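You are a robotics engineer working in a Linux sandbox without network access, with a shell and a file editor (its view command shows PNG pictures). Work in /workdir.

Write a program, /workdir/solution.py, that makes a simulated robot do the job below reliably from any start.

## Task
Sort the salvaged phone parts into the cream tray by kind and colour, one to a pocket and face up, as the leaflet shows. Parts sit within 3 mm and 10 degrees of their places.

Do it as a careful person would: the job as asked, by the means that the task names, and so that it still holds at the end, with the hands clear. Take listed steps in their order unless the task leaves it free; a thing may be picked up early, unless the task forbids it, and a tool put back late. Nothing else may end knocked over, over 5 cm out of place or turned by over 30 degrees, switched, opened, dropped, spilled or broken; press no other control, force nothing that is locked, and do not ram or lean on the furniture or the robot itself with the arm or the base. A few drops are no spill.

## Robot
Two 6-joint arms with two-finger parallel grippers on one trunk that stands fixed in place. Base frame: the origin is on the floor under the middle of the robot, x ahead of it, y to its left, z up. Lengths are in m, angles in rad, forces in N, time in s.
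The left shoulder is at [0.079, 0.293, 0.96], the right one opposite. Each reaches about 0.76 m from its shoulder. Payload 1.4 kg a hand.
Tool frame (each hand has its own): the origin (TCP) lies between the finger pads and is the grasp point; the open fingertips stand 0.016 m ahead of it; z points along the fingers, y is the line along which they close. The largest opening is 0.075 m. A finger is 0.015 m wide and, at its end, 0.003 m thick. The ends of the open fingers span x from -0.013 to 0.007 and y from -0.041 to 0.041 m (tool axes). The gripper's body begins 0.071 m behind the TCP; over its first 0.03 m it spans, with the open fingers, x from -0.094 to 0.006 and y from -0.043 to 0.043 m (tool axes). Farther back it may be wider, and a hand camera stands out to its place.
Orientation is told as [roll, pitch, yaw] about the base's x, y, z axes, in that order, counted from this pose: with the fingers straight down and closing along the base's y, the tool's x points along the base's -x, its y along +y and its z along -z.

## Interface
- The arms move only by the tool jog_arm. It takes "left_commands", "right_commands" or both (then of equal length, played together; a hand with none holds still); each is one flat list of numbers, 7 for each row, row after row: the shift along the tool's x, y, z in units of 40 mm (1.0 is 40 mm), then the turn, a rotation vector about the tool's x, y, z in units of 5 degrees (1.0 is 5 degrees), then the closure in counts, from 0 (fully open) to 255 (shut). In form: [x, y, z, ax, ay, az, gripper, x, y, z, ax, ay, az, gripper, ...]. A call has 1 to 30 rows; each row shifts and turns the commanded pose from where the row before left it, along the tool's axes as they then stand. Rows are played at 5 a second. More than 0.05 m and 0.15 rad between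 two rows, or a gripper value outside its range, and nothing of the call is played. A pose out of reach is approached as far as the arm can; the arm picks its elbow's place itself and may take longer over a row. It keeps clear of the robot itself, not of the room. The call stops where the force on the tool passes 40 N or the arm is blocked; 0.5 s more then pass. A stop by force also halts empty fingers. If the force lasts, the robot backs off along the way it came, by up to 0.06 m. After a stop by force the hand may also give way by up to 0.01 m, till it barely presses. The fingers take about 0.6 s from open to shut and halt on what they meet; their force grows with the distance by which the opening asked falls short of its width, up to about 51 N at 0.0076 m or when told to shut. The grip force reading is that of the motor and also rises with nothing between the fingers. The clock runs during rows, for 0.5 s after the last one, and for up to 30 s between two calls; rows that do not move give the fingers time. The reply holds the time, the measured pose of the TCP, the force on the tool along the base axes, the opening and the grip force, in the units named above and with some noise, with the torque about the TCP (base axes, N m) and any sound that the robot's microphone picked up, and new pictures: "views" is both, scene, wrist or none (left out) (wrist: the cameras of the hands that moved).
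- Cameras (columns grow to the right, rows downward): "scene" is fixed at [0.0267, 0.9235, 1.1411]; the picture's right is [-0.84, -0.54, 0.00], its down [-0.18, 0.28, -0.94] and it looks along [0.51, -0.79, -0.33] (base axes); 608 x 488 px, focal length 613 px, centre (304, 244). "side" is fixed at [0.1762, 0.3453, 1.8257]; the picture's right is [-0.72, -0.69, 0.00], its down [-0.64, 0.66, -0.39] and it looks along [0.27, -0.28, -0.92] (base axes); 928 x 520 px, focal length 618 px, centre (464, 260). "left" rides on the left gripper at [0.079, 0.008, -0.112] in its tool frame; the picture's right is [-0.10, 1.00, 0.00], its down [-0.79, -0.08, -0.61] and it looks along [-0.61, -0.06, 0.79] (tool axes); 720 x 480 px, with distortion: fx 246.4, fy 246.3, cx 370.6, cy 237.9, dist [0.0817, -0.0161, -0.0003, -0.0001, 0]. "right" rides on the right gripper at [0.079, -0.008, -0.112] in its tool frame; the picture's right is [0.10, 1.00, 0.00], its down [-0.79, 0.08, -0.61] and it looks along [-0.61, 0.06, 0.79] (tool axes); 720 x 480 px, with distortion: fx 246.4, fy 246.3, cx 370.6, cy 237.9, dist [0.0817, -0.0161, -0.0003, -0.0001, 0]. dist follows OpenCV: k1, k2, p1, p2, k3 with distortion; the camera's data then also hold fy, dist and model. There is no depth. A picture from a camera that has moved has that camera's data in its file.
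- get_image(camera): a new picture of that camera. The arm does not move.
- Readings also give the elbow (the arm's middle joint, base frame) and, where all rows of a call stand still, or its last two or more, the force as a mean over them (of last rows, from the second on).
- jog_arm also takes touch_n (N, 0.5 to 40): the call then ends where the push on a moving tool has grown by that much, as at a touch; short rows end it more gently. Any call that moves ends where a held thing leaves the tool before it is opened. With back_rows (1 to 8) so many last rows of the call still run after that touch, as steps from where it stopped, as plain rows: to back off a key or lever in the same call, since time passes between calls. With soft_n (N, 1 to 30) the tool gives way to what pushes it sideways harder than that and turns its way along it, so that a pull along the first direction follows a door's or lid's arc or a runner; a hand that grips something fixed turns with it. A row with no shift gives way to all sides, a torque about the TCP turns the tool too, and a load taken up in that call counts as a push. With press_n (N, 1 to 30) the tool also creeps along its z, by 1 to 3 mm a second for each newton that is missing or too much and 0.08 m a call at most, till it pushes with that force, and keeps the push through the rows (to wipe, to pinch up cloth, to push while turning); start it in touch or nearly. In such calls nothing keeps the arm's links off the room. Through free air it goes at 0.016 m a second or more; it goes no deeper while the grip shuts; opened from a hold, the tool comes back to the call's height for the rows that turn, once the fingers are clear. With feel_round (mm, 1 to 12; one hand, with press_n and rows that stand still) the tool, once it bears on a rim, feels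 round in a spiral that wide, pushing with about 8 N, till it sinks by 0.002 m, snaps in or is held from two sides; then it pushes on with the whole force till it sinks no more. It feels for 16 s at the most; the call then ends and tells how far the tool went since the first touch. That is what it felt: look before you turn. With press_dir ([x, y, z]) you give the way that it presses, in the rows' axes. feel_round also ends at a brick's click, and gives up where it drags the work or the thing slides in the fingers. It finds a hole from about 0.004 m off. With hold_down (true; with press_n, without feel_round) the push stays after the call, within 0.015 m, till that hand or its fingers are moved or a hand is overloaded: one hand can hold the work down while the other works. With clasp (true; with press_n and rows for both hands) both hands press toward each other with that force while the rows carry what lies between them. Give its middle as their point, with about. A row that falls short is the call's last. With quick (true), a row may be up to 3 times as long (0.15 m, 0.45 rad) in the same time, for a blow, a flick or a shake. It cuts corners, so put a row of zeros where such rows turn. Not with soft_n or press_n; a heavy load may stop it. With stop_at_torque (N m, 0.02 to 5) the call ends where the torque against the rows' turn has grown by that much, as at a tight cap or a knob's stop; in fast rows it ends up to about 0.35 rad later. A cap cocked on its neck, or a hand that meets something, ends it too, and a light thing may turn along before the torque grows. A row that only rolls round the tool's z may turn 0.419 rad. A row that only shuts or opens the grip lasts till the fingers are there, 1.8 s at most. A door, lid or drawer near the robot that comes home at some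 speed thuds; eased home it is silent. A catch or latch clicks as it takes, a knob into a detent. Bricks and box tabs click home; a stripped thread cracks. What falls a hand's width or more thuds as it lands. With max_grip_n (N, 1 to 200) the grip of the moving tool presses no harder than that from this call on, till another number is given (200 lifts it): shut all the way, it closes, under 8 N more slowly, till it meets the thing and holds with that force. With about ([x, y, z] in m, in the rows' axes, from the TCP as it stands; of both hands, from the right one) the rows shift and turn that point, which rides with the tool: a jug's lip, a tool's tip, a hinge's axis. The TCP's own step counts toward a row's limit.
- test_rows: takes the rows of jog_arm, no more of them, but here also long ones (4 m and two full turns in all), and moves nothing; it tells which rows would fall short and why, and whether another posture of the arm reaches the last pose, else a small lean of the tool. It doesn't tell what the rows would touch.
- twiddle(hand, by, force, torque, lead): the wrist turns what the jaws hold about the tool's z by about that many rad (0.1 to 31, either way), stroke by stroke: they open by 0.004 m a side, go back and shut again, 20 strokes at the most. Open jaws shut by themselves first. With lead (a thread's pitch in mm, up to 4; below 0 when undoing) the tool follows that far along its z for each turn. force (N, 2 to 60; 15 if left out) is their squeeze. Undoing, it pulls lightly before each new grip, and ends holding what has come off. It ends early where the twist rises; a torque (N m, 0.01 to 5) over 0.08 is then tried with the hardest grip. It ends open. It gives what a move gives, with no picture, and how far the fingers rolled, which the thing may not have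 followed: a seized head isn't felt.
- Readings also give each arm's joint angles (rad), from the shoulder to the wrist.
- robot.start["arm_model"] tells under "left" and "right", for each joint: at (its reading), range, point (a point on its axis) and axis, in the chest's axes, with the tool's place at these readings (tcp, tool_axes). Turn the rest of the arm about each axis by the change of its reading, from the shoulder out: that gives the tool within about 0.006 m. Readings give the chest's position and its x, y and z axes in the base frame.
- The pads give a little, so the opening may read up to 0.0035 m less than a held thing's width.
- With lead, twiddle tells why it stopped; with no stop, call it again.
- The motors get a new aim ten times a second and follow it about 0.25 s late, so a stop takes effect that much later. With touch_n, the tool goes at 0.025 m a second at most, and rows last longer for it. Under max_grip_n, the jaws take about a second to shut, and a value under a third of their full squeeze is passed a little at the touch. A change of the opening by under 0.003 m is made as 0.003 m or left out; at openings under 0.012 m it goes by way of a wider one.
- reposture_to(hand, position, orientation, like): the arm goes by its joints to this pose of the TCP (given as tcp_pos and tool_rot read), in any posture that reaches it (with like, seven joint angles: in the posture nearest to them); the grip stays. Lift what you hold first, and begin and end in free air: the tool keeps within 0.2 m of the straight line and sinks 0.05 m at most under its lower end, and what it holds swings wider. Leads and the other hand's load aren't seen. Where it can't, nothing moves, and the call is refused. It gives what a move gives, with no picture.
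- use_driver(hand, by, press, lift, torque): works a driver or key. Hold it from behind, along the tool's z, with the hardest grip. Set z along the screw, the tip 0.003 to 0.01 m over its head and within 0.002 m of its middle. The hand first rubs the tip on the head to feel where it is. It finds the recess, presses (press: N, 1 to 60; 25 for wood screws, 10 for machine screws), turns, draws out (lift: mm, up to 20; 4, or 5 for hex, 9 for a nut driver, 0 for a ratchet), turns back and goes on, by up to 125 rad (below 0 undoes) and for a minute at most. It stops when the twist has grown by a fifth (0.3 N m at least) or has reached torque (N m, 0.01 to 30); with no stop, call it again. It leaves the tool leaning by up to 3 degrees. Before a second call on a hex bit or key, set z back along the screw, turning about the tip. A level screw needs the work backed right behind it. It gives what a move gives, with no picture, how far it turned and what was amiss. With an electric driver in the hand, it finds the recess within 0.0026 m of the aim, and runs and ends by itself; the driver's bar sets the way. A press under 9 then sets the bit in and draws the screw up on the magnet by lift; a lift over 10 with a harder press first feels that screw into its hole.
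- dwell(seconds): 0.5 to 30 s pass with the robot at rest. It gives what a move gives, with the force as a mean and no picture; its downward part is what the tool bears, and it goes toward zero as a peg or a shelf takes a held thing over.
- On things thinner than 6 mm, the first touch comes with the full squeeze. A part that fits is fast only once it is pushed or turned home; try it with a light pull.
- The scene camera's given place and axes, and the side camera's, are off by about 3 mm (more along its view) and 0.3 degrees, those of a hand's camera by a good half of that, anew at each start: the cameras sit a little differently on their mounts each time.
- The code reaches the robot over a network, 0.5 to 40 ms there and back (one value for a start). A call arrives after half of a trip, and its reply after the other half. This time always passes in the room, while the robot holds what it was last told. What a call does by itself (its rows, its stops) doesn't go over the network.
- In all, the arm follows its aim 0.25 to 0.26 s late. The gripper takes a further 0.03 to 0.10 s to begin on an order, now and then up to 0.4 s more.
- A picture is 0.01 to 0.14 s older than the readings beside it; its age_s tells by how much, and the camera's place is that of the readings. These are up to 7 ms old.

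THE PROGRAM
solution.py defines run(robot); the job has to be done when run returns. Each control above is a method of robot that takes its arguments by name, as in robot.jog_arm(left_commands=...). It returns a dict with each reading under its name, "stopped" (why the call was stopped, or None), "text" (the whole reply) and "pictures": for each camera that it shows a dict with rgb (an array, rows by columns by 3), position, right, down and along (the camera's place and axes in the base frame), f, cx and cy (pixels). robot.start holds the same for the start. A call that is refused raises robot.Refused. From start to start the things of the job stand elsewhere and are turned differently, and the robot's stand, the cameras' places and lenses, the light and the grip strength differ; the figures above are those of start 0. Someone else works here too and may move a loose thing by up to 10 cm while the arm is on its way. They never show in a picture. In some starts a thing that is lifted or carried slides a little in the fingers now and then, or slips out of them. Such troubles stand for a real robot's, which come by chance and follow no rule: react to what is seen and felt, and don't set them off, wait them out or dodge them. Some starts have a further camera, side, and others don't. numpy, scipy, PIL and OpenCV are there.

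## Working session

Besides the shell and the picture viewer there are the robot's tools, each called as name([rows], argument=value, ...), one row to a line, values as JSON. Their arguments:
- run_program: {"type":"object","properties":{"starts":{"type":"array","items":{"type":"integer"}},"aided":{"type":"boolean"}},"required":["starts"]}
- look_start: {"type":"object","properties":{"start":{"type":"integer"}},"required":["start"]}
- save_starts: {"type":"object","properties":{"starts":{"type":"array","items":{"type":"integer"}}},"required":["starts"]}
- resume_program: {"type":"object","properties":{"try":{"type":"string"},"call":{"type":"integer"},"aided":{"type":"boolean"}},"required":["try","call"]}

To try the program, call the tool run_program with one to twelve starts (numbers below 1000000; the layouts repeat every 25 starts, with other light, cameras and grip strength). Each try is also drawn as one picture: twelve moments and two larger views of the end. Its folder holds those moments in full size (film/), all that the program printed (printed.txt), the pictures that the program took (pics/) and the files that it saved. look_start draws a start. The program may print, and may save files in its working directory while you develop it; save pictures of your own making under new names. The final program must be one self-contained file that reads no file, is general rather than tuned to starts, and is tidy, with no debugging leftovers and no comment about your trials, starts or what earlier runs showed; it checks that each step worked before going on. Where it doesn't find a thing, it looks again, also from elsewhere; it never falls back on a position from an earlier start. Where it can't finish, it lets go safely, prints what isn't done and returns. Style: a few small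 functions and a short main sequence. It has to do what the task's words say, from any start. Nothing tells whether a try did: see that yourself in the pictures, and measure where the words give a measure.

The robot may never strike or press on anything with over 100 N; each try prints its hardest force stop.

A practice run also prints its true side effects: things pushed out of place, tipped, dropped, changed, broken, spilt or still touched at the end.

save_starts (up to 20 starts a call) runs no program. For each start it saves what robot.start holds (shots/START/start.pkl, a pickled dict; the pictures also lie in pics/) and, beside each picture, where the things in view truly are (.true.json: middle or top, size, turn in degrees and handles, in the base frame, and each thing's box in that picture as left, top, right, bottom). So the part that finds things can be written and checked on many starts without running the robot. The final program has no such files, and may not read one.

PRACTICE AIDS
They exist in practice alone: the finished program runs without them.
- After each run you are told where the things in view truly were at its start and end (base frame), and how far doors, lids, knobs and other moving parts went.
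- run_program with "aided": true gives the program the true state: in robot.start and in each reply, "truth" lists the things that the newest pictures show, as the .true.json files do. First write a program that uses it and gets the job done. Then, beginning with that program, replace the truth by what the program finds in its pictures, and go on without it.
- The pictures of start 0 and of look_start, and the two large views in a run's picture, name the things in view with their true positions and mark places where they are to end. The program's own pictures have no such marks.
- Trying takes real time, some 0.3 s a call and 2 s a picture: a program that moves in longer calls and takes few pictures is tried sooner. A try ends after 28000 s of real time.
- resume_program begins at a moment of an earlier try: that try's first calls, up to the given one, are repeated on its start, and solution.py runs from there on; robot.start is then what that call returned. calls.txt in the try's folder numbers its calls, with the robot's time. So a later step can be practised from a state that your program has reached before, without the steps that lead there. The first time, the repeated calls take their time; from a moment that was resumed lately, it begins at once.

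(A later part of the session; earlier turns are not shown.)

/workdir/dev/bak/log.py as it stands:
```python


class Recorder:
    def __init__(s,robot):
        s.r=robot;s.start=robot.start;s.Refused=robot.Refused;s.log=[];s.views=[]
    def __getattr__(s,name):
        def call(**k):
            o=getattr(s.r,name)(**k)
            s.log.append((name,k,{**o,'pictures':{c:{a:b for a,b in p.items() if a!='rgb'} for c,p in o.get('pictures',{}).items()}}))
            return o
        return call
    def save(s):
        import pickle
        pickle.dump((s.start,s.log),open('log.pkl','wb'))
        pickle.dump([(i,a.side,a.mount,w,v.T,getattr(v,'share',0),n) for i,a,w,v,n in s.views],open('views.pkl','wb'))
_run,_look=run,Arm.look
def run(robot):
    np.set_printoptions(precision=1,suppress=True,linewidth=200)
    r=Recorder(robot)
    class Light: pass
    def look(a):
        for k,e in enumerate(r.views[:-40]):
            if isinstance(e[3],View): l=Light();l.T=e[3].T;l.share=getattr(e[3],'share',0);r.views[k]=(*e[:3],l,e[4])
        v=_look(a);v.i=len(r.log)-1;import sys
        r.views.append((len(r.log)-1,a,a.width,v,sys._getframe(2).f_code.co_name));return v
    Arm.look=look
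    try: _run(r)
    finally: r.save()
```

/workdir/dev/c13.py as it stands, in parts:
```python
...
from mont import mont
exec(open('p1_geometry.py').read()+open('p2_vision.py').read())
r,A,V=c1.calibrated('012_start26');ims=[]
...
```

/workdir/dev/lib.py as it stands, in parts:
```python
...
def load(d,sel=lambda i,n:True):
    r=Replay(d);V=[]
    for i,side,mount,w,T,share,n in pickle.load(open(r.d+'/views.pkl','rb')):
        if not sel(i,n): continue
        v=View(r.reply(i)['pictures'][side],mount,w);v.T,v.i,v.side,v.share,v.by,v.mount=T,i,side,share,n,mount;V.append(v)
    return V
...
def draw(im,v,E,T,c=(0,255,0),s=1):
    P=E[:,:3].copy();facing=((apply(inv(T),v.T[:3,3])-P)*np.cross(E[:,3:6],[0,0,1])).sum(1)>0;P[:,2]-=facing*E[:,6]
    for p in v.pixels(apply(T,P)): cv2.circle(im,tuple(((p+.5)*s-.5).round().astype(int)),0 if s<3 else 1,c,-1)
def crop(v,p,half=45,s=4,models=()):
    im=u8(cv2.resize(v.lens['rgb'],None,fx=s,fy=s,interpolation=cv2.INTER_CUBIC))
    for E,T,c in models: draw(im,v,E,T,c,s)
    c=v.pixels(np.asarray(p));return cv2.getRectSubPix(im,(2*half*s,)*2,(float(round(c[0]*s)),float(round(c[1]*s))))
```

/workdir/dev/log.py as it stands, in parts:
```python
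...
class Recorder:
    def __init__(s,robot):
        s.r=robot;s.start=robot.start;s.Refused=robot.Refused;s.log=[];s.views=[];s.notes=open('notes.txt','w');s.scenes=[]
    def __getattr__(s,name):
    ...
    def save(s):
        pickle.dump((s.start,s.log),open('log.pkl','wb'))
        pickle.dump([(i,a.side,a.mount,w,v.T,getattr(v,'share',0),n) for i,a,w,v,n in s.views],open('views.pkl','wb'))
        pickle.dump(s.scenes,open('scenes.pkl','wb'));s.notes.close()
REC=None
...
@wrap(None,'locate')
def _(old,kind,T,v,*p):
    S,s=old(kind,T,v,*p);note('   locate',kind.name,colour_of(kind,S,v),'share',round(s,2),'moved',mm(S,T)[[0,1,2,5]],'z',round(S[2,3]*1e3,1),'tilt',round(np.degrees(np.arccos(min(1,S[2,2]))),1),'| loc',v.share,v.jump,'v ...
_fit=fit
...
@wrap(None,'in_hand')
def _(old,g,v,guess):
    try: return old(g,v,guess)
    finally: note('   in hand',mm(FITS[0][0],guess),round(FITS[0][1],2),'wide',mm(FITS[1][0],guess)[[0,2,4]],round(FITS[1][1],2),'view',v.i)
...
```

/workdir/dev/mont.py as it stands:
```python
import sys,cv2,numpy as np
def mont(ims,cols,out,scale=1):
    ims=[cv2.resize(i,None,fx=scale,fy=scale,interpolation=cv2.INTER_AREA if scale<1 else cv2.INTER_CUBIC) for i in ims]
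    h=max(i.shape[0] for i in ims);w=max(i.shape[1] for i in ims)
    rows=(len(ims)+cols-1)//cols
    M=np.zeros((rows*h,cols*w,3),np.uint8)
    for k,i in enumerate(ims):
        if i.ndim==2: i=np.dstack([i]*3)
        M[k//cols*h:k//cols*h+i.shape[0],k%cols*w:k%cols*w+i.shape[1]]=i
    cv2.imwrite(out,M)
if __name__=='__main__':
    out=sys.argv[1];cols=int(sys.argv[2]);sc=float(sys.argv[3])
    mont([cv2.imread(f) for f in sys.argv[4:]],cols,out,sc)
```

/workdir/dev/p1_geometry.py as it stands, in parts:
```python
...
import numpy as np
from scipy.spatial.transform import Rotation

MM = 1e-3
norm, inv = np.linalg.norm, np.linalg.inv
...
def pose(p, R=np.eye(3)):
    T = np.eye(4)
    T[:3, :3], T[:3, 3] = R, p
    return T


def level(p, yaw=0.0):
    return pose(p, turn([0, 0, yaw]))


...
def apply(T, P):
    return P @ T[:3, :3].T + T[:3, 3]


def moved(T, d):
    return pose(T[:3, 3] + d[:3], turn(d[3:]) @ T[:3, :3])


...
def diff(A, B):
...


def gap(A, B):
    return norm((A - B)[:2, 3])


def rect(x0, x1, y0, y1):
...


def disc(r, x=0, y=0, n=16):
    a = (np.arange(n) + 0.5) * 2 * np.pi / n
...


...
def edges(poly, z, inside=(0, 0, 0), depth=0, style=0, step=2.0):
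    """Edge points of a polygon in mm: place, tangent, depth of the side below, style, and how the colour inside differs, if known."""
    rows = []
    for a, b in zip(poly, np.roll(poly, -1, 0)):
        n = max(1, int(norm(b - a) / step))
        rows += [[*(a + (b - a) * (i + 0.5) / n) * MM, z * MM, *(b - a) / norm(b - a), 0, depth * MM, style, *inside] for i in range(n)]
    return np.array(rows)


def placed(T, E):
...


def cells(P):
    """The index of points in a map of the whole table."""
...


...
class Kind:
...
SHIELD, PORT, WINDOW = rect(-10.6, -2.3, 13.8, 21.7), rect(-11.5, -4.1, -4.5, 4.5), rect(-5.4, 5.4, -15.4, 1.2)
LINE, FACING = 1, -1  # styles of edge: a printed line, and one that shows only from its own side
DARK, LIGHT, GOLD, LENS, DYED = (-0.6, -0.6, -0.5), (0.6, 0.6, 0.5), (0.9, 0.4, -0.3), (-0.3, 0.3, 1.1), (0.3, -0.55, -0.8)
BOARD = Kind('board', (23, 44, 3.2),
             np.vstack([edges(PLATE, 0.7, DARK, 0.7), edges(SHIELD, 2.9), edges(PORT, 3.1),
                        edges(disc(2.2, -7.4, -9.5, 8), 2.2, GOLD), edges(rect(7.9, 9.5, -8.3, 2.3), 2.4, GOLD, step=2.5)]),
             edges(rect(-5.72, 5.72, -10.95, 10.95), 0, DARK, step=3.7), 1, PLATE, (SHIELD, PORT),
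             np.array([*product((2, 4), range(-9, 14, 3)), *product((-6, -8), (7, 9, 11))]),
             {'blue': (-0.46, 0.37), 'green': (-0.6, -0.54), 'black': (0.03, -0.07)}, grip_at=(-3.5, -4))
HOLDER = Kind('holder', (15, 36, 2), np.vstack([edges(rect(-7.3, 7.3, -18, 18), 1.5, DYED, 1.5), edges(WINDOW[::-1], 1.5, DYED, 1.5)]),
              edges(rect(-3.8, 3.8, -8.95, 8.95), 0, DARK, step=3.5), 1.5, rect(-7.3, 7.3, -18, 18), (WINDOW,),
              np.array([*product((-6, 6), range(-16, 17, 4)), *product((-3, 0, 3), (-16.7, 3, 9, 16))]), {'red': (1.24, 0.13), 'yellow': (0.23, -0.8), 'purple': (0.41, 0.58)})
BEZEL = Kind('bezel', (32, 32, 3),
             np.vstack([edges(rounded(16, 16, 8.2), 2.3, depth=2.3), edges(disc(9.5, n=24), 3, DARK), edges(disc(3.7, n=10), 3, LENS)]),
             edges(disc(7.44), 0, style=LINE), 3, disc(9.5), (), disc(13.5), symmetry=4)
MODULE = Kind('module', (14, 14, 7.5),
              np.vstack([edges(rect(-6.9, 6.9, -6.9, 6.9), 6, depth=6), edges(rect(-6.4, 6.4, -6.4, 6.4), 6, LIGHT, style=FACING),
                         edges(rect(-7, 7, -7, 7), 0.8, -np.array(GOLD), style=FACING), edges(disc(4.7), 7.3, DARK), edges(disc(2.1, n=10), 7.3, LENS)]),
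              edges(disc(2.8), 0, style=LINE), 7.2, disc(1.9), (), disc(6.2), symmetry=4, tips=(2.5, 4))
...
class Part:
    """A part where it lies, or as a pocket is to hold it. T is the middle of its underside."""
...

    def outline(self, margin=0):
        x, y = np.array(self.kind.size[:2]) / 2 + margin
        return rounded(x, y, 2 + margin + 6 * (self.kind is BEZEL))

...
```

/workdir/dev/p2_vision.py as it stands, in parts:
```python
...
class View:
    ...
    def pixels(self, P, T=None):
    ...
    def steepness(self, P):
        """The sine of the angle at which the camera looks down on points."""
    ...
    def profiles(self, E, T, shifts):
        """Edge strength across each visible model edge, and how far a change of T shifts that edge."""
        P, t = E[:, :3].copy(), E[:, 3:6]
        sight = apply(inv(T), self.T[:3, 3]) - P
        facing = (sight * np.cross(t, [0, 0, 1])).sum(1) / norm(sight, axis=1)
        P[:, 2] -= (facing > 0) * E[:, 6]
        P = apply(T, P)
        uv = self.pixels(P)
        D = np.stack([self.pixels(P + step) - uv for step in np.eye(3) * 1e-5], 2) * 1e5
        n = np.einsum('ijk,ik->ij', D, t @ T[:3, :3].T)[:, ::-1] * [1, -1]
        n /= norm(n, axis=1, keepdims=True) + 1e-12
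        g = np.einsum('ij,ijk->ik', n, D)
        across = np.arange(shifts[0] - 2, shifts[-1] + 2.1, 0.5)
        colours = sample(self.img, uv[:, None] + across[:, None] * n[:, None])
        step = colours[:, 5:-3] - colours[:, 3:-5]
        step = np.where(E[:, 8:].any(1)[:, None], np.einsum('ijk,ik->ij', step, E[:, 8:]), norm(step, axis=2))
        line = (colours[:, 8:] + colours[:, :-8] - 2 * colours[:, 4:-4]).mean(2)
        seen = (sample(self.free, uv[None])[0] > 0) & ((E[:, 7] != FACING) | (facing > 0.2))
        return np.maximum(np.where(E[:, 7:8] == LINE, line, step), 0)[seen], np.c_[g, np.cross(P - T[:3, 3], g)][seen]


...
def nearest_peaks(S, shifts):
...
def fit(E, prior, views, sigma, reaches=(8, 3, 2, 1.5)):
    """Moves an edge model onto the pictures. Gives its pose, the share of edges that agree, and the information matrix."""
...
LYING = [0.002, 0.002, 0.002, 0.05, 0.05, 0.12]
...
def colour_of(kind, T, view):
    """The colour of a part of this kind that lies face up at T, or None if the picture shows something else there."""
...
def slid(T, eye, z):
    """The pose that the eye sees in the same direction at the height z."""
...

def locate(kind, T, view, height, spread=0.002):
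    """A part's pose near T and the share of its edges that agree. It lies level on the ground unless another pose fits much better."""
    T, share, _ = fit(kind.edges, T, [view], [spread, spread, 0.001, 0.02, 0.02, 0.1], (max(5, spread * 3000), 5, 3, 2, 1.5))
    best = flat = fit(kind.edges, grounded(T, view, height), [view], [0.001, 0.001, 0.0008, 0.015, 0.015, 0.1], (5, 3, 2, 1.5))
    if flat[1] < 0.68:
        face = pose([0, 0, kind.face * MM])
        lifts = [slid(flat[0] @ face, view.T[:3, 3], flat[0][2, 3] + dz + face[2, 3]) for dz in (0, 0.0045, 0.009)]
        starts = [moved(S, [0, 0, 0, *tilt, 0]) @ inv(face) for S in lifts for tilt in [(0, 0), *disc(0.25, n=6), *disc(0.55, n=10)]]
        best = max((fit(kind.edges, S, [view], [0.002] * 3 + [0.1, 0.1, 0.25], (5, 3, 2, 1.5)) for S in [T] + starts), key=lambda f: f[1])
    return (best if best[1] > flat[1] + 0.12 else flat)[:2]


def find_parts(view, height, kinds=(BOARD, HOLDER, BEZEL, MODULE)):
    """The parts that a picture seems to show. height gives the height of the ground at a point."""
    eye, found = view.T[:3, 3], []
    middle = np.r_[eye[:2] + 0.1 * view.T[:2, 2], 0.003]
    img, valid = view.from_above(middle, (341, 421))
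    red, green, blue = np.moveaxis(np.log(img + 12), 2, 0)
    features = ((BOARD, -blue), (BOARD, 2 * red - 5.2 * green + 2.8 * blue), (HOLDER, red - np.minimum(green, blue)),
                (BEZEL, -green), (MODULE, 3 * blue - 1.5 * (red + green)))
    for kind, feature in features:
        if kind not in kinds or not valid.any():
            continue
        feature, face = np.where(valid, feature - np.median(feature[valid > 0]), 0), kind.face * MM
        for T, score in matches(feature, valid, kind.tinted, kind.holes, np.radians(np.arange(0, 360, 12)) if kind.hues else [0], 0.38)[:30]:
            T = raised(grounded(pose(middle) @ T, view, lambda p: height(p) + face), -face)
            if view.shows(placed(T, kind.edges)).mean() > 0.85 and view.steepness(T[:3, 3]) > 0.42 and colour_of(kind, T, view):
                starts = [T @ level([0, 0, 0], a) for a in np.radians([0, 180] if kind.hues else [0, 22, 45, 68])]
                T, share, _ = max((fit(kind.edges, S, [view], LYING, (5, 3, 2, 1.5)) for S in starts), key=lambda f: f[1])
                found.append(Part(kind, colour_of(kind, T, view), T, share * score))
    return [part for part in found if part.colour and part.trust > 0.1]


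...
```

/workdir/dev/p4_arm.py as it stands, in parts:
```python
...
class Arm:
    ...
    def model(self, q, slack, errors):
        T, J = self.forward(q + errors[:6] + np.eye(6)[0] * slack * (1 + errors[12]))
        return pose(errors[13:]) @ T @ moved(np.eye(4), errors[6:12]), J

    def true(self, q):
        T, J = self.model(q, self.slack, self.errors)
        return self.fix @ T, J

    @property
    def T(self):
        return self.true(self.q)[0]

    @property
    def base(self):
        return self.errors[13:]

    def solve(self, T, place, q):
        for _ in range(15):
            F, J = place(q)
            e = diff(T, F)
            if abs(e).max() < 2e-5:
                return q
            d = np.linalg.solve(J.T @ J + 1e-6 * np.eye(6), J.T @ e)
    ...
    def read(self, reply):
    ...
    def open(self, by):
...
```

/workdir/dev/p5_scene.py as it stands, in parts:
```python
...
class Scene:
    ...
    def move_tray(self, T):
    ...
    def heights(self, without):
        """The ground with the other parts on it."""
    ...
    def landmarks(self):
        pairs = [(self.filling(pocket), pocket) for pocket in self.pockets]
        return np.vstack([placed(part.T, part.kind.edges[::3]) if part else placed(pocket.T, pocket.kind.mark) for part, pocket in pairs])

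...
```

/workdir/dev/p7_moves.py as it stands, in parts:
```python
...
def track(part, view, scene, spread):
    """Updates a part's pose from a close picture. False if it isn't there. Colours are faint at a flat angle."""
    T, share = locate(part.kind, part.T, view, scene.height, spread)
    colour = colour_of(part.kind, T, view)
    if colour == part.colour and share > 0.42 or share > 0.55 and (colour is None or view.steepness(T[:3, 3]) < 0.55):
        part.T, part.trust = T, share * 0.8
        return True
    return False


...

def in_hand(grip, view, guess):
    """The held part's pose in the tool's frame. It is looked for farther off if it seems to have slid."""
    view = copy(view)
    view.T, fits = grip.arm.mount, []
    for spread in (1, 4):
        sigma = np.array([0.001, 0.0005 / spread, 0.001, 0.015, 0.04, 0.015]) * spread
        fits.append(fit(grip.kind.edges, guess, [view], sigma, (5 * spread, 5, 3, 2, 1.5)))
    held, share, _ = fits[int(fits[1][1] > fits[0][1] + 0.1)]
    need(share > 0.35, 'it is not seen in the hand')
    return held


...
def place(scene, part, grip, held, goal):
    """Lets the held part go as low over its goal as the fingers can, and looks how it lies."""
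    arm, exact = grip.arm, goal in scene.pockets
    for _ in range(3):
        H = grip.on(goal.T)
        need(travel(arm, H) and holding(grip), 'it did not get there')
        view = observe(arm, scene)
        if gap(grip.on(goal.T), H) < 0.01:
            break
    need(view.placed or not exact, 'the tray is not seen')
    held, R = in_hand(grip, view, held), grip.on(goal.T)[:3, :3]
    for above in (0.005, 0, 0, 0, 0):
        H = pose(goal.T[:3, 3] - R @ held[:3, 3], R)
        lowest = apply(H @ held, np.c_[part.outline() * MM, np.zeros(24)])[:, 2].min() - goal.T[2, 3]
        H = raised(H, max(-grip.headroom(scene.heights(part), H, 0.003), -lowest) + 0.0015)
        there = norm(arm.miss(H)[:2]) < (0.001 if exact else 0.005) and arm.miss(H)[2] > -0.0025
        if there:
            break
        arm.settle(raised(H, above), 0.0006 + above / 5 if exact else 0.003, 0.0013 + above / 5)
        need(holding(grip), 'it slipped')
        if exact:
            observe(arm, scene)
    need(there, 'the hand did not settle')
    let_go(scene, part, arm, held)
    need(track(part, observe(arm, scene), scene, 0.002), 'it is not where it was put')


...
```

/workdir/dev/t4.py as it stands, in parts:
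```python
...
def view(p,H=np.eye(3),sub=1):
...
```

View /workdir/dev/m1.png

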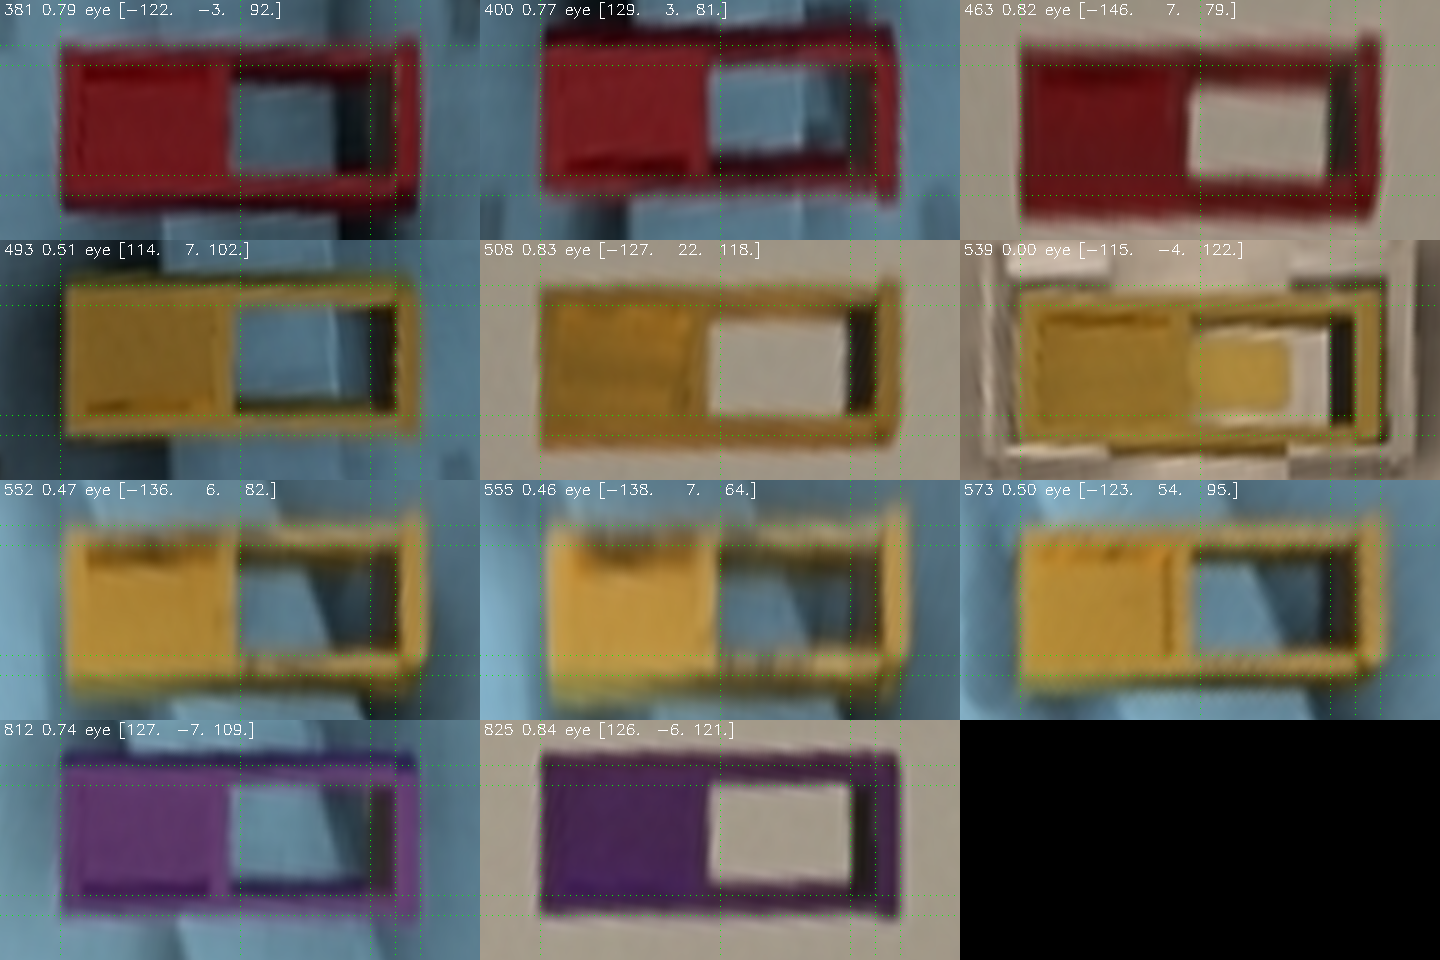

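```bash
cd /workdir/runs/021_start26; grep -v "   seen\|settle True" notes.txt | sed 's/  */ /g; s/\[ /[/g' | cut -c1-150 | awk '$1>=1167' | grep "FINAL module\|CHECK\|END\|TRAY\|SURVEY\|base" | head -50; grep -n "locate module" notes.txt | tail -12 | sed 's/  */ /g' | cut -c1-150
cd /workdir/dev; cat > k3.py <<'E'
from lib import *
V=load('021*',lambda i,n:i in (387,405,473,500,516,787,819,836));ims=[]
for v in V:
    H=v.T@inv(v.mount)
    im=crop(v,apply(H,np.array([0,0,.01])),45,4);cv2.putText(im,str(v.i),(3,14),0,.5,(255,255,255));ims.append(im)
mont(ims,4,'m1.png')
E
rm -f m1.png; python k3.py
```

```text
1167 FINAL module module [0.4 -1.6 0.5 -185.6 15.8 1499.8] 0.58 False
1167 FINAL module module [0.6 -0.7 0.2 -51.5 -112.1 -4.9] 0.66 False
1167 FINAL module module [1.4 -1. -0.2 0.7 -5.6 59. ] 0.56 True
1167 FINAL module module [1.2 0.4 -0.1 -3.9 -3.7 1596.7] 0.55 True
1167 base [('left', array([-527.3, -10.5, -724.9]), np.float64(-9.78275797130394)), ('right', array([-543.7, -12.7, -725.6]), np.float64(7.49751385811
1195 TRAY MOVED [3.4 -22.7 0. 0. 0. 86.9]
1222 TRAY MOVED [4. -17.3 0. 0. 0. 76. ]
1288 SURVEY left
1312 SURVEY right
1347 SURVEY left
1370 SURVEY right
1401 SURVEY left
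1411 TRAY MOVED [5.6 -12.4 0. 0. 0. 70.8]
1424 SURVEY right
1438 TRAY MOVED [4.6 -14.1 0. 0. 0. 79.2]
1455 SURVEY left
1478 SURVEY right
1503 SURVEY right
1526 SURVEY left
1548 SURVEY left
1571 SURVEY right
1593 SURVEY right
1616 SURVEY left
1638 CHECK
1652 FINAL module module [2.5 0.9 4.9 353.5 -620.9 30. ] 0.59 False
1652 FINAL module module [0.9 -1.3 -0.3 -40.9 -102.7 -10.6] 0.65 False
1652 FINAL module module [5.9 1.6 0.9 333.8 -601.7 22.8] 0.63 False
1652 FINAL module module [1.4 0. -0.1 -3.7 -1.4 1621.5] 0.56 True
1652 base [('left', array([-527.8, -12. , -726.1]), np.float64(-12.243815934794906)), ('right', array([-542.7, -13.8, -725.4]), np.float64(9.832856971
1652 CHECK
1665 FINAL module module [3. 0.9 4.2 362.5 -652.4 11.5] 0.59 False
1665 FINAL module module [1. -1.4 -0.3 -48.8 -98.1 -11.4] 0.67 False
1665 FINAL module module [6. 1.6 0.9 328. -639.1 44.4] 0.64 False
1665 FINAL module module [2. 1.7 0.1 69.8 -249.6 1634.7] 0.64 False
1665 base [('left', array([-527.8, -12. , -726.2]), np.float64(-12.301300211901788)), ('right', array([-542.7, -13.8, -725.4]), np.float64(9.881545948
1667 END 1690 s
1081:1652 locate module None share 0.34 moved [ 1.5 -0. -0.4 25. ] z -0.2 tilt 0.2 | loc 0.58 [-0.3 0.8 1.7] view 1651
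1082:1652 locate module black share 0.38 moved [-0.6 5.1 -0.4 41.6] z -0.2 tilt 0.2 | loc 0.52 [-0. 1.6 -0.2] view 1645
1085:1652 locate module None share 0.44 moved [-13.4 3.6 5.3 -10.7] z 5.1 tilt 29.2 | loc 0.53 [-1.2 0.6 0.6] view 1641
1086:1652 locate module None share 0.37 moved [-3. 2.8 -0.3 72.7] z -0.6 tilt 0.2 | loc 0.52 [-0. 1.6 -0.2] view 1645
1089:1652 locate module None share 0.4 moved [ -7.4 2.4 -1.1 119.1] z 1.8 tilt 28.8 | loc 0.58 [-0.3 0.8 1.7] view 1651
1090:1652 locate module black share 0.36 moved [ 4.5 -4.9 -2.7 23.3] z 0.2 tilt 0.1 | loc 0.52 [-0. 1.6 -0.2] view 1645
1095:1652 locate module None share 0.19 moved [ 0.3 1.1 0.1 12.7] z 3.0 tilt 0.1 | loc 0.53 [-1.2 0.6 0.6] view 1641
1096:1652 locate module None share 0.39 moved [-18.6 -3.6 8. -45.9] z 10.9 tilt 27.7 | loc 0.52 [-0. 1.6 -0.2] view 1645
1146:1665 locate module black share 0.8 moved [ 0.1 0. -0. 12.3] z 0.9 tilt 41.2 | loc 0.56 [-0.8 -0.4 -1. ] view 1658
1148:1665 locate module black share 0.8 moved [ 0.6 1.7 0.3 21.5] z 0.1 tilt 13.2 | loc 0.56 [-0.8 -0.4 -1. ] view 1658
1149:1665 locate module black share 0.83 moved [ 0. -0.1 -0. -1.3] z -0.3 tilt 6.3 | loc 0.57 [-1.3 1.1 0.1] view 1660
1150:1665 locate module black share 0.74 moved [ 0.5 -0. -0.7 -19.4] z 4.2 tilt 42.8 | loc 0.57 [-1.3 1.1 0.1] view 1660
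```

View /workdir/dev/m1.png

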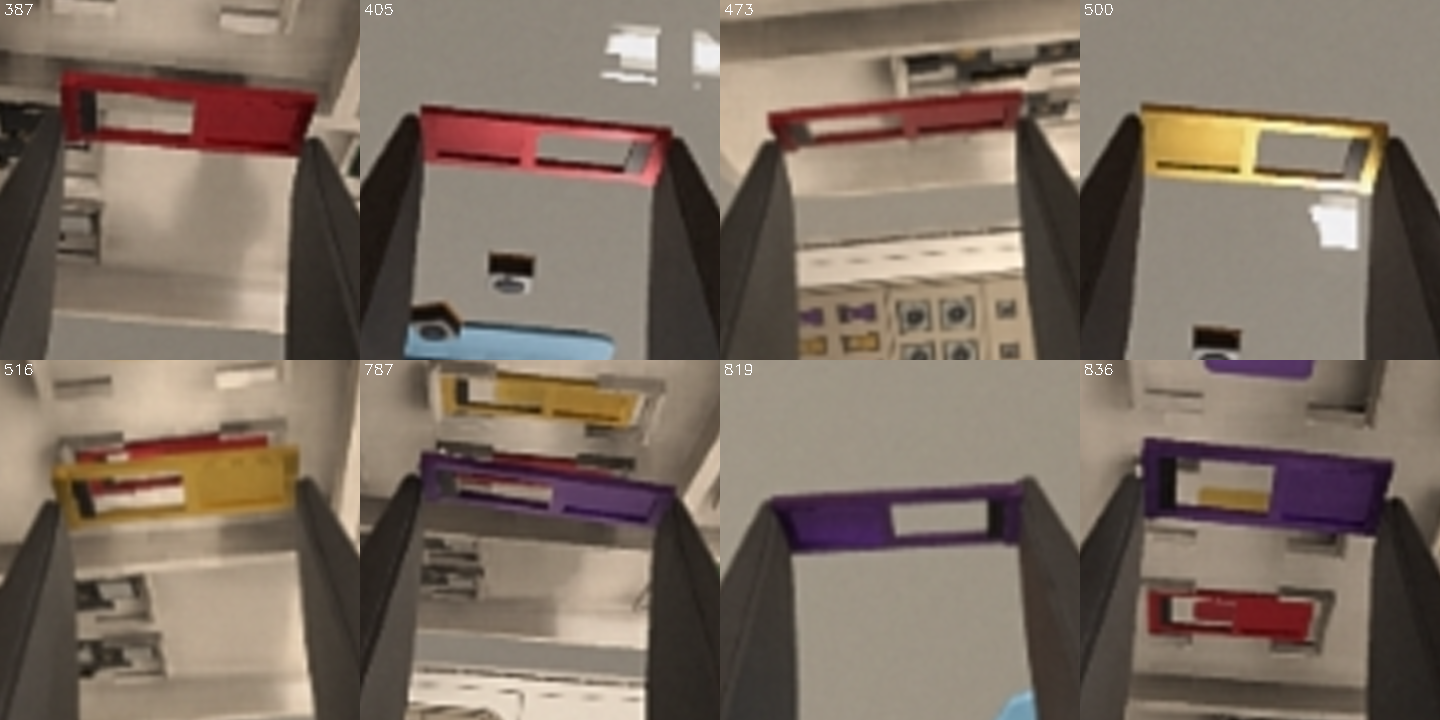

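```bash
cd /workdir/dev; mkdir -p bak/v6; cp p*.py log.py bak/v6/; python - <<'E'
import re
def sub(f,a,b,n=1):
    s=open(f).read(); assert s.count(a)>=1,(f,a); open(f,'w').write(s.replace(a,b) if n==0 else s.replace(a,b,n))
f='p1_geometry.py'
sub(f,"from scipy.spatial.transform","from scipy.optimize import linprog\nfrom scipy.spatial.transform")
sub(f,"LINE, FACING = 1, -1  # styles of edge: a printed line, and one that shows only from its own side","LINE, FACING, DYED = 1, 2, 3  # styles of edge: a printed line, one that shows only from its own side, the end of the part's own colour")
sub(f,"DARK, LIGHT, GOLD, LENS, DYED = (-0.6, -0.6, -0.5), (0.6, 0.6, 0.5), (0.9, 0.4, -0.3), (-0.3, 0.3, 1.1), (0.3, -0.55, -0.8)",
"DARK, LIGHT, GOLD, LENS = (-0.6, -0.6, -0.5), (0.6, 0.6, 0.5), (0.9, 0.4, -0.3), (-0.3, 0.3, 1.1)\nDYES = {'red': (125, 25, 32), 'yellow': (165, 125, 48), 'purple': (82, 44, 100)}")
sub(f,"np.vstack([edges(rect(-7.3, 7.3, -18, 18), 1.5, DYED, 1.5), edges(WINDOW[::-1], 1.5, DYED, 1.5)]),",
"np.vstack([edges(rect(-7.3, 7.3, -18, 18), 1.5, depth=1.5, style=DYED),\n                                                edges(WINDOW[::-1], 1.5, depth=1.5, style=DYED)]),")
sub(f,"    def outline(self, margin=0):","""    @property
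    def edges(self):
        E = self.kind.edges.copy()
        E[E[:, 7] == DYED, 8:] = DYES.get(self.colour, 0)
        return E

    def outline(self, margin=0):""")
f='p2_vision.py'
sub(f,"""        step = colours[:, 5:-3] - colours[:, 3:-5]
        step = np.where(E[:, 8:].any(1)[:, None], np.einsum('ijk,ik->ij', step, E[:, 8:]), norm(step, axis=2))
""","""        tint = E[:, None, 8:]
        inside = (colours * tint).sum(2)
        shade = np.clip(inside / ((tint ** 2).sum(2) + 1e-9), 0.5, 1.8)
        inside = np.where(E[:, 7:8] == DYED, -1.5 * norm(colours - shade[..., None] * tint, axis=2), inside)
        step = np.where(tint.any(2), inside[:, 5:-3] - inside[:, 3:-5], norm(colours[:, 5:-3] - colours[:, 3:-5], axis=2))
""")
s=open(f).read()
a=s.index("def locate(");b=s.index("def find_parts(")
s=s[:a]+'''def resting(part, T, heights):
    """The pose in which a part comes to rest on what lies under it at T."""
    P = np.vstack([np.c_[part.outline(-1.2) * MM * s, np.zeros(24)] for s in (1, 0.75, 0.5, 0.25)])
    P = np.vstack([P, P * [1, 0, 0], P * [0, 1, 0], P * [1, 0.5, 0]]) @ T[:3, :3].T
    *slope, z = linprog([0, 0, 1], -np.c_[P[:, :2], np.ones(len(P))], -heights[cells(P + T[:3, 3])], bounds=(-0.8, 0.8)).x
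    R = Rotation.align_vectors([[*-np.array(slope), 1]], [T[:3, 2]])[0].as_matrix()
    return pose([*T[:2, 3], z], R @ T[:3, :3])


def locate(part, view, heights, spread):
    """A part's pose near where it was thought to be, and the share of its edges that agree. It has to rest on what is under it."""
    def laid(T, rest):
        return slid(rest @ face, view.T[:3, 3], (T @ face)[:3, 3]) @ inv(face)
    face = pose([0, 0, part.kind.face * MM])
    T = fit(part.edges, part.T, [view], [spread, spread, 0.001, 0.02, 0.02, 0.1], (max(5, spread * 3000), 5, 3, 2, 1.5))[0]
    found = []
    for shift in [(0, 0), *disc(0.003, n=6)]:
        S = moved(T, [*shift, 0, 0, 0, 0])
        for _ in range(2):
            S, share, _ = fit(part.edges, laid(S, resting(part, S, heights)), [view], [0.001, 0.001, 0.0008, 0.02, 0.02, 0.1], (5, 3, 2, 1.5))
        found.append((S, share))
    return max(found, key=lambda f: f[1] + 0.06 * (f[0][2, 2] > 0.999))


'''+s[b:]
open(f,'w').write(s)
E
sed -n '/^def slid/,/^def resting/p' p2_vision.py
```

```text
def slid(T, eye, z):
    """The pose that the eye sees in the same direction at the height z."""
    return pose(eye + (T[:3, 3] - eye) * (z - eye[2]) / (T[2, 3] - eye[2]), T[:3, :3])


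def grounded(T, view, height):
    for _ in range(2):
        T = slid(T, view.T[:3, 3], height(T[:3, 3]))
    return level(T[:3, 3], heading(T))


def resting(part, T, heights):
```

```bash
cd /workdir/dev; python - <<'E'
def sub(f,a,b,n=1):
    s=open(f).read(); assert s.count(a)>=1,(f,a); open(f,'w').write(s.replace(a,b) if n==0 else s.replace(a,b,n))
f='p2_vision.py'
s=open(f).read()
a=s.index("def locate(");b=s.index("def find_parts(")
s=s[:a]+'''def locate(part, view, heights, spread):
    """A part's pose near where it was thought to be, and the share of its edges that agree. It has to rest on what is under it."""
    def fit_like(rest, T):
        T = slid(pose(apply(T, face), rest[:3, :3]), view.T[:3, 3], apply(rest, face)[2]) @ pose(-face)
        return fit(part.edges, T, [view], [0.001, 0.001, 0.0008, 0.02, 0.02, 0.1], (5, 3, 2, 1.5))[:2]
    face = np.array([0, 0, part.kind.face * MM])
    T = fit(part.edges, part.T, [view], [spread, spread, 0.001, 0.02, 0.02, 0.1], (max(5, spread * 3000), 5, 3, 2, 1.5))[0]
    rests = [resting(part, moved(T, [*shift, 0, 0, 0, 0]), heights) for shift in [(0, 0), *disc(0.003, n=6), *disc(0.007, n=8)]]
    firsts = [fit_like(rest, T)[0] for rest in {tuple(np.rint(rest[2] * [12, 12, 0, 700])): rest for rest in rests}.values()]
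    return max((fit_like(resting(part, T, heights), T) for T in firsts), key=lambda f: f[1] + 0.06 * (f[0][2, 2] > 0.999))


'''+s[b:]
a=s.index("                starts = [T @ level");b=s.index("    return [part for part in found if")
s=s[:a]+'''                E = Part(kind, colour, T).edges
                starts = [T @ level([0, 0, 0], a) for a in np.radians([0, 180] if kind.hues else [0, 22, 45, 68])]
                T, share, _ = max((fit(E, S, [view], LYING, (5, 3, 2, 1.5)) for S in starts), key=lambda f: f[1])
                found.append(Part(kind, colour_of(kind, T, view), T, share * score))
'''+s[b:]
s=s.replace("> 0.42 and colour_of(kind, T, view):","> 0.42 and (colour := colour_of(kind, T, view)):")
open(f,'w').write(s)
sub('p5_scene.py','placed(part.T, part.kind.edges[::3])','placed(part.T, part.edges[::3])')
f='p7_moves.py'
sub(f,"locate(part.kind, part.T, view, scene.height, spread)","locate(part, view, scene.heights(part), spread)")
sub(f,"def in_hand(grip, view, guess):","def in_hand(part, grip, view, guess):")
sub(f,"fit(grip.kind.edges, guess","fit(part.edges, guess")
sub(f,"in_hand(grip, view, held)","in_hand(part, grip, view, held)")
f='log.py'
sub(f,"def _(old,kind,T,v,*p):\n    S,s=old(kind,T,v,*p);","def _(old,part,v,*p):\n    kind,T=part.kind,part.T;S,s=old(part,v,*p);REC.locs.append((v.i,kind.name,part.colour,T,p[1],S,s));")
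sub(f,"s.scenes=[]","s.scenes=[];s.locs=[];s.hands=[]")
sub(f,"pickle.dump(s.scenes,","pickle.dump((s.locs,s.hands),open('locs.pkl','wb'));pickle.dump(s.scenes,")
sub(f,"def _(old,g,v,guess):\n    try: return old(g,v,guess)","def _(old,part,g,v,guess):\n    REC.hands.append((v.i,part.kind.name,part.colour,guess))\n    try: return old(part,g,v,guess)")
E
cat >> lib.py <<'E'
KINDS={k.name:k for k in (BOARD,HOLDER,BEZEL,MODULE)}
def scene_at(d,i):
    sc=pickle.load(open(glob.glob('/workdir/runs/'+d)[0]+'/scenes.pkl','rb'))
    _,mats,tray,parts=[s for s in sc if s[0]<=i][-1];S=Scene();S.mats=mats;S.move_tray(tray);S.parts=[Part(KINDS[k],c,T,t) for k,c,T,t in parts];return S
def tilt(T): return round(float(np.degrees(np.arccos(min(1,T[2,2])))),1)
E
cat > k4.py <<'E'
from lib import *
G={381:('red',[2.1,-266.9,3.3],-.240),400:('red',[66.1,-281.6,2.3],2.941),410:('red',[-170,-10,-7],-1.57),463:('red',[-182.4,-98.7,-7],-1.612),465:('red',[-182.4,-98.7,-7],-1.612),505:('yellow',[-170,-9,-7],-1.57),508:('yellow',[-172.2,-5.1,-6.8],-1.587),812:('purple',[72.2,240.6,2.9],2.877),493:('yellow',[-19.5,-360.1,3],2.879)}
for i in (552,555,573,576,594,596,614,634,711,731,755): G[i]=('yellow',[-169,331.5,3],-.379)
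for i,k in {396:6,535:8,539:8,541:8,797:10,799:10,849:11,851:11,487:7,331:5,332:5,241:3,242:3,98:0}.items(): G[i]=k
for i,k in {1092:16,1111:17,1134:18,1153:19}.items(): G[i]=k
V=load('021*',lambda i,n:i in G);ims=[]
for v in V:
    S=scene_at('021*',v.i);g=G[v.i]
    part=replace(S.pockets[g]) if isinstance(g,int) else Part(HOLDER,g[0],level(np.array(g[1])*MM,g[2]))
    S.parts=[p for p in S.parts if gap(p.T,part.T)>.012]
    t=time.time();T,s=locate(part,v,S.heights(part),.003)
    print(v.i,part,colour_of(part.kind,T,v),round(s,2),diff(T,part.T)[[0,1,2,5]]*1e3,tilt(T),round(v.steepness(T[:3,3]),2),round(time.time()-t,2))
E
python k4.py
```

```text
98 blue board blue 0.68 [-0.7 -0.3  0.4 24. ] 0.2 0.58 0.37
241 green board green 0.62 [ -3.2   5.6   3.5 -78. ] 2.3 0.59 0.33
242 green board green 0.62 [  0.8   5.7   0.7 -78.9] 2.2 0.59 0.29
331 black board black 0.43 [ 3.5 -0.2  0.7  5.3] 2.8 0.35 0.25
332 black board black 0.46 [ 0.7 -0.1  0.8 16. ] 7.7 0.36 0.26
381 red holder red 0.82 [ 0.  0. -0.  3.] 0.3 0.6 0.15
396 red holder red 0.68 [-1.   0.1  0.7 55.1] 0.4 0.69 0.33
400 red holder red 0.76 [-0.  -0.   0.  -3.8] 0.2 0.53 0.12
410 red holder red 0.7 [ -3.3   2.9   0.5 -36.2] 1.8 0.64 0.12
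463 red holder red 0.84 [-0.   0.   0.   0.5] 0.2 0.48 0.12
465 red holder None 0.84 [-0.6  0.1  0.2 -8.3] 0.3 0.35 0.12
487 red holder red 0.5 [-0.9 -0.6  0.3 17.6] 0.7 0.46 0.27
493 yellow holder yellow 0.81 [ 0.1 -0.1  0.1  0.6] 0.5 0.67 0.12
505 yellow holder yellow 0.47 [ -0.1   2.4  -0.5 -20.4] 1.9 0.75 0.12
508 yellow holder yellow 0.93 [-0.  -0.1  0.2 -6.1] 1.0 0.67 0.12
535 yellow holder yellow 0.55 [ 0.1  0.1 -0.9 42.8] 0.4 0.67 0.31
539 yellow holder yellow 0.57 [-1.3 -0.5  0.5 27.3] 0.5 0.73 0.27
541 yellow holder yellow 0.56 [ 0.2  0.1 -1.  -1.6] 1.4 0.69 0.27
552 yellow holder yellow 0.7 [-1.3  0.1 -0.3 28.4] 0.7 0.51 0.12
555 yellow holder yellow 0.68 [-2.1  0.8 -0.1 -9.1] 1.3 0.42 0.12
573 yellow holder yellow 0.77 [-1.4  0.2  0.1  0.4] 0.7 0.58 0.12
576 yellow holder yellow 0.74 [ -0.7  -0.6  -0.5 -16.8] 0.7 0.51 0.13
594 yellow holder yellow 0.75 [-0.9 -0.5  0.2 18.6] 0.5 0.66 0.12
596 yellow holder yellow 0.78 [0.1 0.5 0.6 9.8] 0.8 0.88 0.12
614 yellow holder yellow 0.68 [-1.8  3.  -0.1 40.1] 0.2 0.55 0.16
634 yellow holder yellow 0.74 [ 1.5 -1.1 -0.  23.8] 0.6 0.62 0.13
711 yellow holder yellow 0.68 [ -0.1  -0.   -0.4 -20.5] 0.7 0.49 0.13
731 yellow holder yellow 0.76 [ 1.6 -1.  -0.1  9.4] 0.6 0.51 0.13
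755 yellow holder yellow 0.68 [  2.2   1.    0.1 -24.5] 0.6 0.4 0.13
797 purple holder purple 0.54 [ 2.6 -1.  -1.2 10.9] 0.9 0.55 0.28
799 purple holder purple 0.62 [ 0.2  0.5  0.7 -0.5] 1.3 0.77 0.28
812 purple holder purple 0.81 [ 0.1 -0.  -0.  -1. ] 0.6 0.65 0.16
849 purple holder purple 0.65 [-0.1 -0.4  0.7 23.6] 1.1 0.79 0.33
851 purple holder purple 0.69 [-0.2 -0.4  0.8 34.3] 1.0 0.83 0.32
1092 module black 0.72 [ -0.3   0.1   0.5 -30.6] 0.5 0.79 0.4
1111 module black 0.71 [ 0.   0.2  0.1 18.7] 0.3 0.77 0.37
1134 module black 0.68 [ 1.3 -0.9 -0.2 68.5] 0.2 0.83 0.36
1153 module black 0.65 [  1.2   0.3   0.1 -31.4] 0.5 0.56 0.31
```

```bash
cd /workdir/dev; cat > k5.py <<'E'
exec(open('k4.py').read().split('V=load')[0])
V=load('021*',lambda i,n:i in (505,535,797,487,410,539,331,241));ims=[]
def show(v,E,T,half=36,s=5):
    im=u8(cv2.resize(v.lens['rgb'],None,fx=s,fy=s,interpolation=cv2.INTER_CUBIC));sh=np.arange(-1.5,1.6,.5)
    for e in E:
        S,J=v.profiles(e[None],T,sh)
        if len(S):
            d,w=nearest_peaks(S,sh);q=w[0]*np.exp(-(d[0]/.7)**2);draw(im,v,e[None],T,(0,int(255*q),int(255*(1-q))),s)
    c=v.pixels(T[:3,3]);return cv2.getRectSubPix(im,(2*half*s,)*2,(float(round(c[0]*s)),float(round(c[1]*s))))
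for v in V:
    S=scene_at('021*',v.i);g=G[v.i]
    part=replace(S.pockets[g]) if isinstance(g,int) else Part(HOLDER,g[0],level(np.array(g[1])*MM,g[2]))
    S.parts=[p for p in S.parts if gap(p.T,part.T)>.012]
    T,s=locate(part,v,S.heights(part),.003)
    ims.append(show(v,part.edges,T))
mont(ims,4,'m1.png')
E
rm -f m1.png; python k5.py
```

```text
(no output)
```

View /workdir/dev/m1.png

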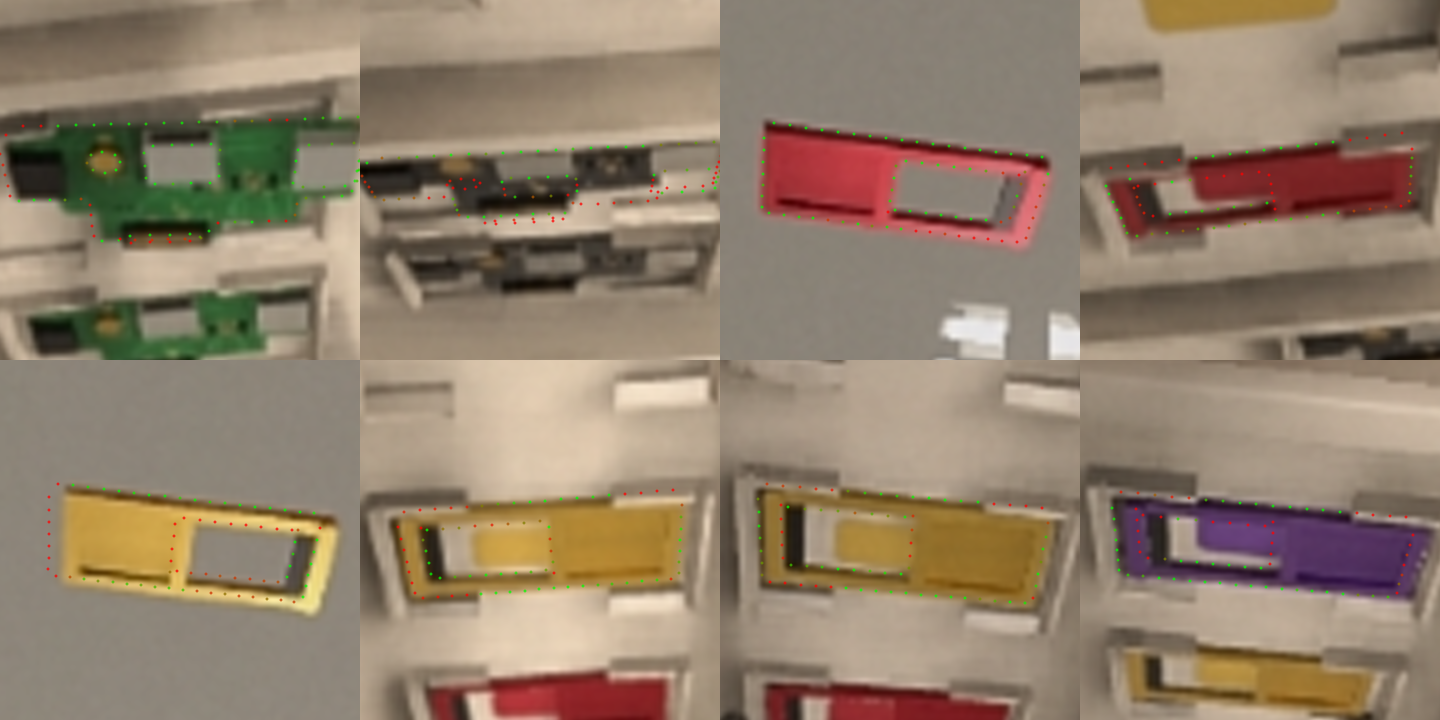

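```bash
cd /workdir/dev; python - <<'E'
def sub(f,a,b,n=1):
    s=open(f).read(); assert s.count(a)>=1,(f,a); open(f,'w').write(s.replace(a,b) if n==0 else s.replace(a,b,n))
f='p2_vision.py'
s=open(f).read()
a=s.index("        tint = E[:, None, 8:]");b=s.index("        line = (colours")
s=s[:a]+"""        step = colours[:, 5:-3] - colours[:, 3:-5]
        step = np.where(E[:, 8:].any(1)[:, None], np.einsum('ijk,ik->ij', step, E[:, 8:]), norm(step, axis=2))
"""+s[b:]
open(f,'w').write(s)
f='p1_geometry.py'
sub(f,"DYES = {'red': (125, 25, 32), 'yellow': (165, 125, 48), 'purple': (82, 44, 100)}","DYES = {'red': (1, -0.9, -0.1), 'yellow': (0.65, 0.45, -1.1), 'purple': (0.6, -1.6, 1)}")
s=open(f).read()
a=s.index("HOLDER = Kind(");b=s.index("              edges(rect(-3.8, 3.8")
s=s[:a]+"""HOLDER = Kind('holder', (15, 36, 2),
              np.vstack([edges(rect(-7.3, 7.3, -18, 18), 1.5, depth=1.5, style=DYED, step=[1.2, 2.5]),
                         edges(WINDOW[::-1], 1.5, depth=1.5, style=DYED, step=[1.5, 2.5]), edges(rect(-4.5, 4.5, -15.4, -13), 1, DARK, step=[1.5, 2.5])[7:13]]),
"""+s[b:]
open(f,'w').write(s)
sub(f,"""    for a, b in zip(poly, np.roll(poly, -1, 0)):
        n = max(1, int(norm(b - a) / step))""","""    for a, b, step in zip(poly, np.roll(poly, -1, 0), np.resize(step, len(poly))):
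        n = max(1, int(norm(b - a) / step))""")
E
python -c "
from lib import *
print(HOLDER.edges[-7:]*[1e3,1e3,1e3,1,1,1,1,1,1,1,1])"; python k4.py | grep holder; rm -f m1.png; python k5.py
```

```text
[[ -5.4  -0.2   1.5   0.    1.    0.    0.    3.    0.    0.    0. ]
 [  3.8 -13.    1.   -1.    0.    0.    0.    0.   -0.6  -0.6  -0.5]
 [  2.3 -13.    1.   -1.    0.    0.    0.    0.   -0.6  -0.6  -0.5]
 [  0.8 -13.    1.   -1.    0.    0.    0.    0.   -0.6  -0.6  -0.5]
 [ -0.8 -13.    1.   -1.    0.    0.    0.    0.   -0.6  -0.6  -0.5]
 [ -2.3 -13.    1.   -1.    0.    0.    0.    0.   -0.6  -0.6  -0.5]
 [ -3.8 -13.    1.   -1.    0.    0.    0.    0.   -0.6  -0.6  -0.5]]
381 red holder red 0.81 [ 0.1 -0.   0.2  1.9] 0.3 0.6 0.07
396 red holder red 0.68 [-0.1  0.3  0.1 44.5] 0.6 0.69 0.15
400 red holder red 0.81 [ 0.5 -0.1 -0.2  8. ] 0.2 0.53 0.07
410 red holder red 0.76 [ -3.5   3.    1.  -13.9] 1.4 0.63 0.09
463 red holder red 0.61 [-0.1 -0.4 -0.2 -9.7] 0.6 0.48 0.06
465 red holder red 0.51 [ -0.6  -0.5  -0.  -13.9] 0.6 0.35 0.06
487 red holder red 0.47 [ 0.2 -0.4  0.1 10.7] 1.0 0.46 0.14
493 yellow holder yellow 0.85 [ 1.2 -0.1 -0.7  4.7] 0.5 0.67 0.06
505 yellow holder yellow 0.88 [ -2.4   2.3   0.9 -14.1] 0.7 0.75 0.06
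508 yellow holder yellow 0.73 [-0.1 -0.4 -0.1 -8.2] 1.2 0.67 0.06
535 yellow holder yellow 0.66 [-0.7  0.   0.3 -4.2] 1.1 0.67 0.14
539 yellow holder yellow 0.68 [-0.7  0.1  0.2  2.4] 0.5 0.73 0.14
541 yellow holder yellow 0.65 [-0.9  0.1  0.3  6. ] 0.7 0.69 0.14
552 yellow holder yellow 0.8 [-1.7  0.2  0.2 16.2] 0.3 0.51 0.05
555 yellow holder yellow 0.78 [-2.   0.5  0.1 15.2] 0.5 0.42 0.06
573 yellow holder yellow 0.76 [-1.  -0.2 -0.1 25.5] 0.6 0.58 0.05
576 yellow holder yellow 0.83 [-1.2 -0.7  0.  10.8] 0.5 0.51 0.06
594 yellow holder yellow 0.84 [ 0.1 -0.1 -0.  13.6] 0.2 0.66 0.06
596 yellow holder yellow 0.88 [0.5 0.7 0.2 9.9] 0.6 0.88 0.06
614 yellow holder yellow 0.79 [-1.1  2.5 -0.3 27. ] 0.5 0.55 0.07
634 yellow holder yellow 0.78 [ 0.8 -0.5  0.9 17.9] 1.0 0.62 0.06
711 yellow holder yellow 0.8 [-0.5 -0.   0.1 15. ] 0.5 0.49 0.06
731 yellow holder yellow 0.77 [ 1.2 -1.2  0.5 22.1] 0.5 0.51 0.06
755 yellow holder yellow 0.66 [1.9 0.6 0.4 9.3] 1.2 0.39 0.06
797 purple holder purple 0.64 [ 0.6  0.5  0.4 -3.1] 1.2 0.55 0.13
799 purple holder purple 0.73 [0.8 0.5 0.4 2.6] 0.4 0.77 0.14
812 purple holder purple 0.82 [ 0.5 -0.1 -0.2 -3.4] 0.5 0.65 0.06
849 purple holder purple 0.75 [ 0.4 -0.1  0.4 22.7] 0.1 0.79 0.17
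851 purple holder purple 0.59 [ 0.5 -0.   0.2 24.2] 0.4 0.83 0.16
```

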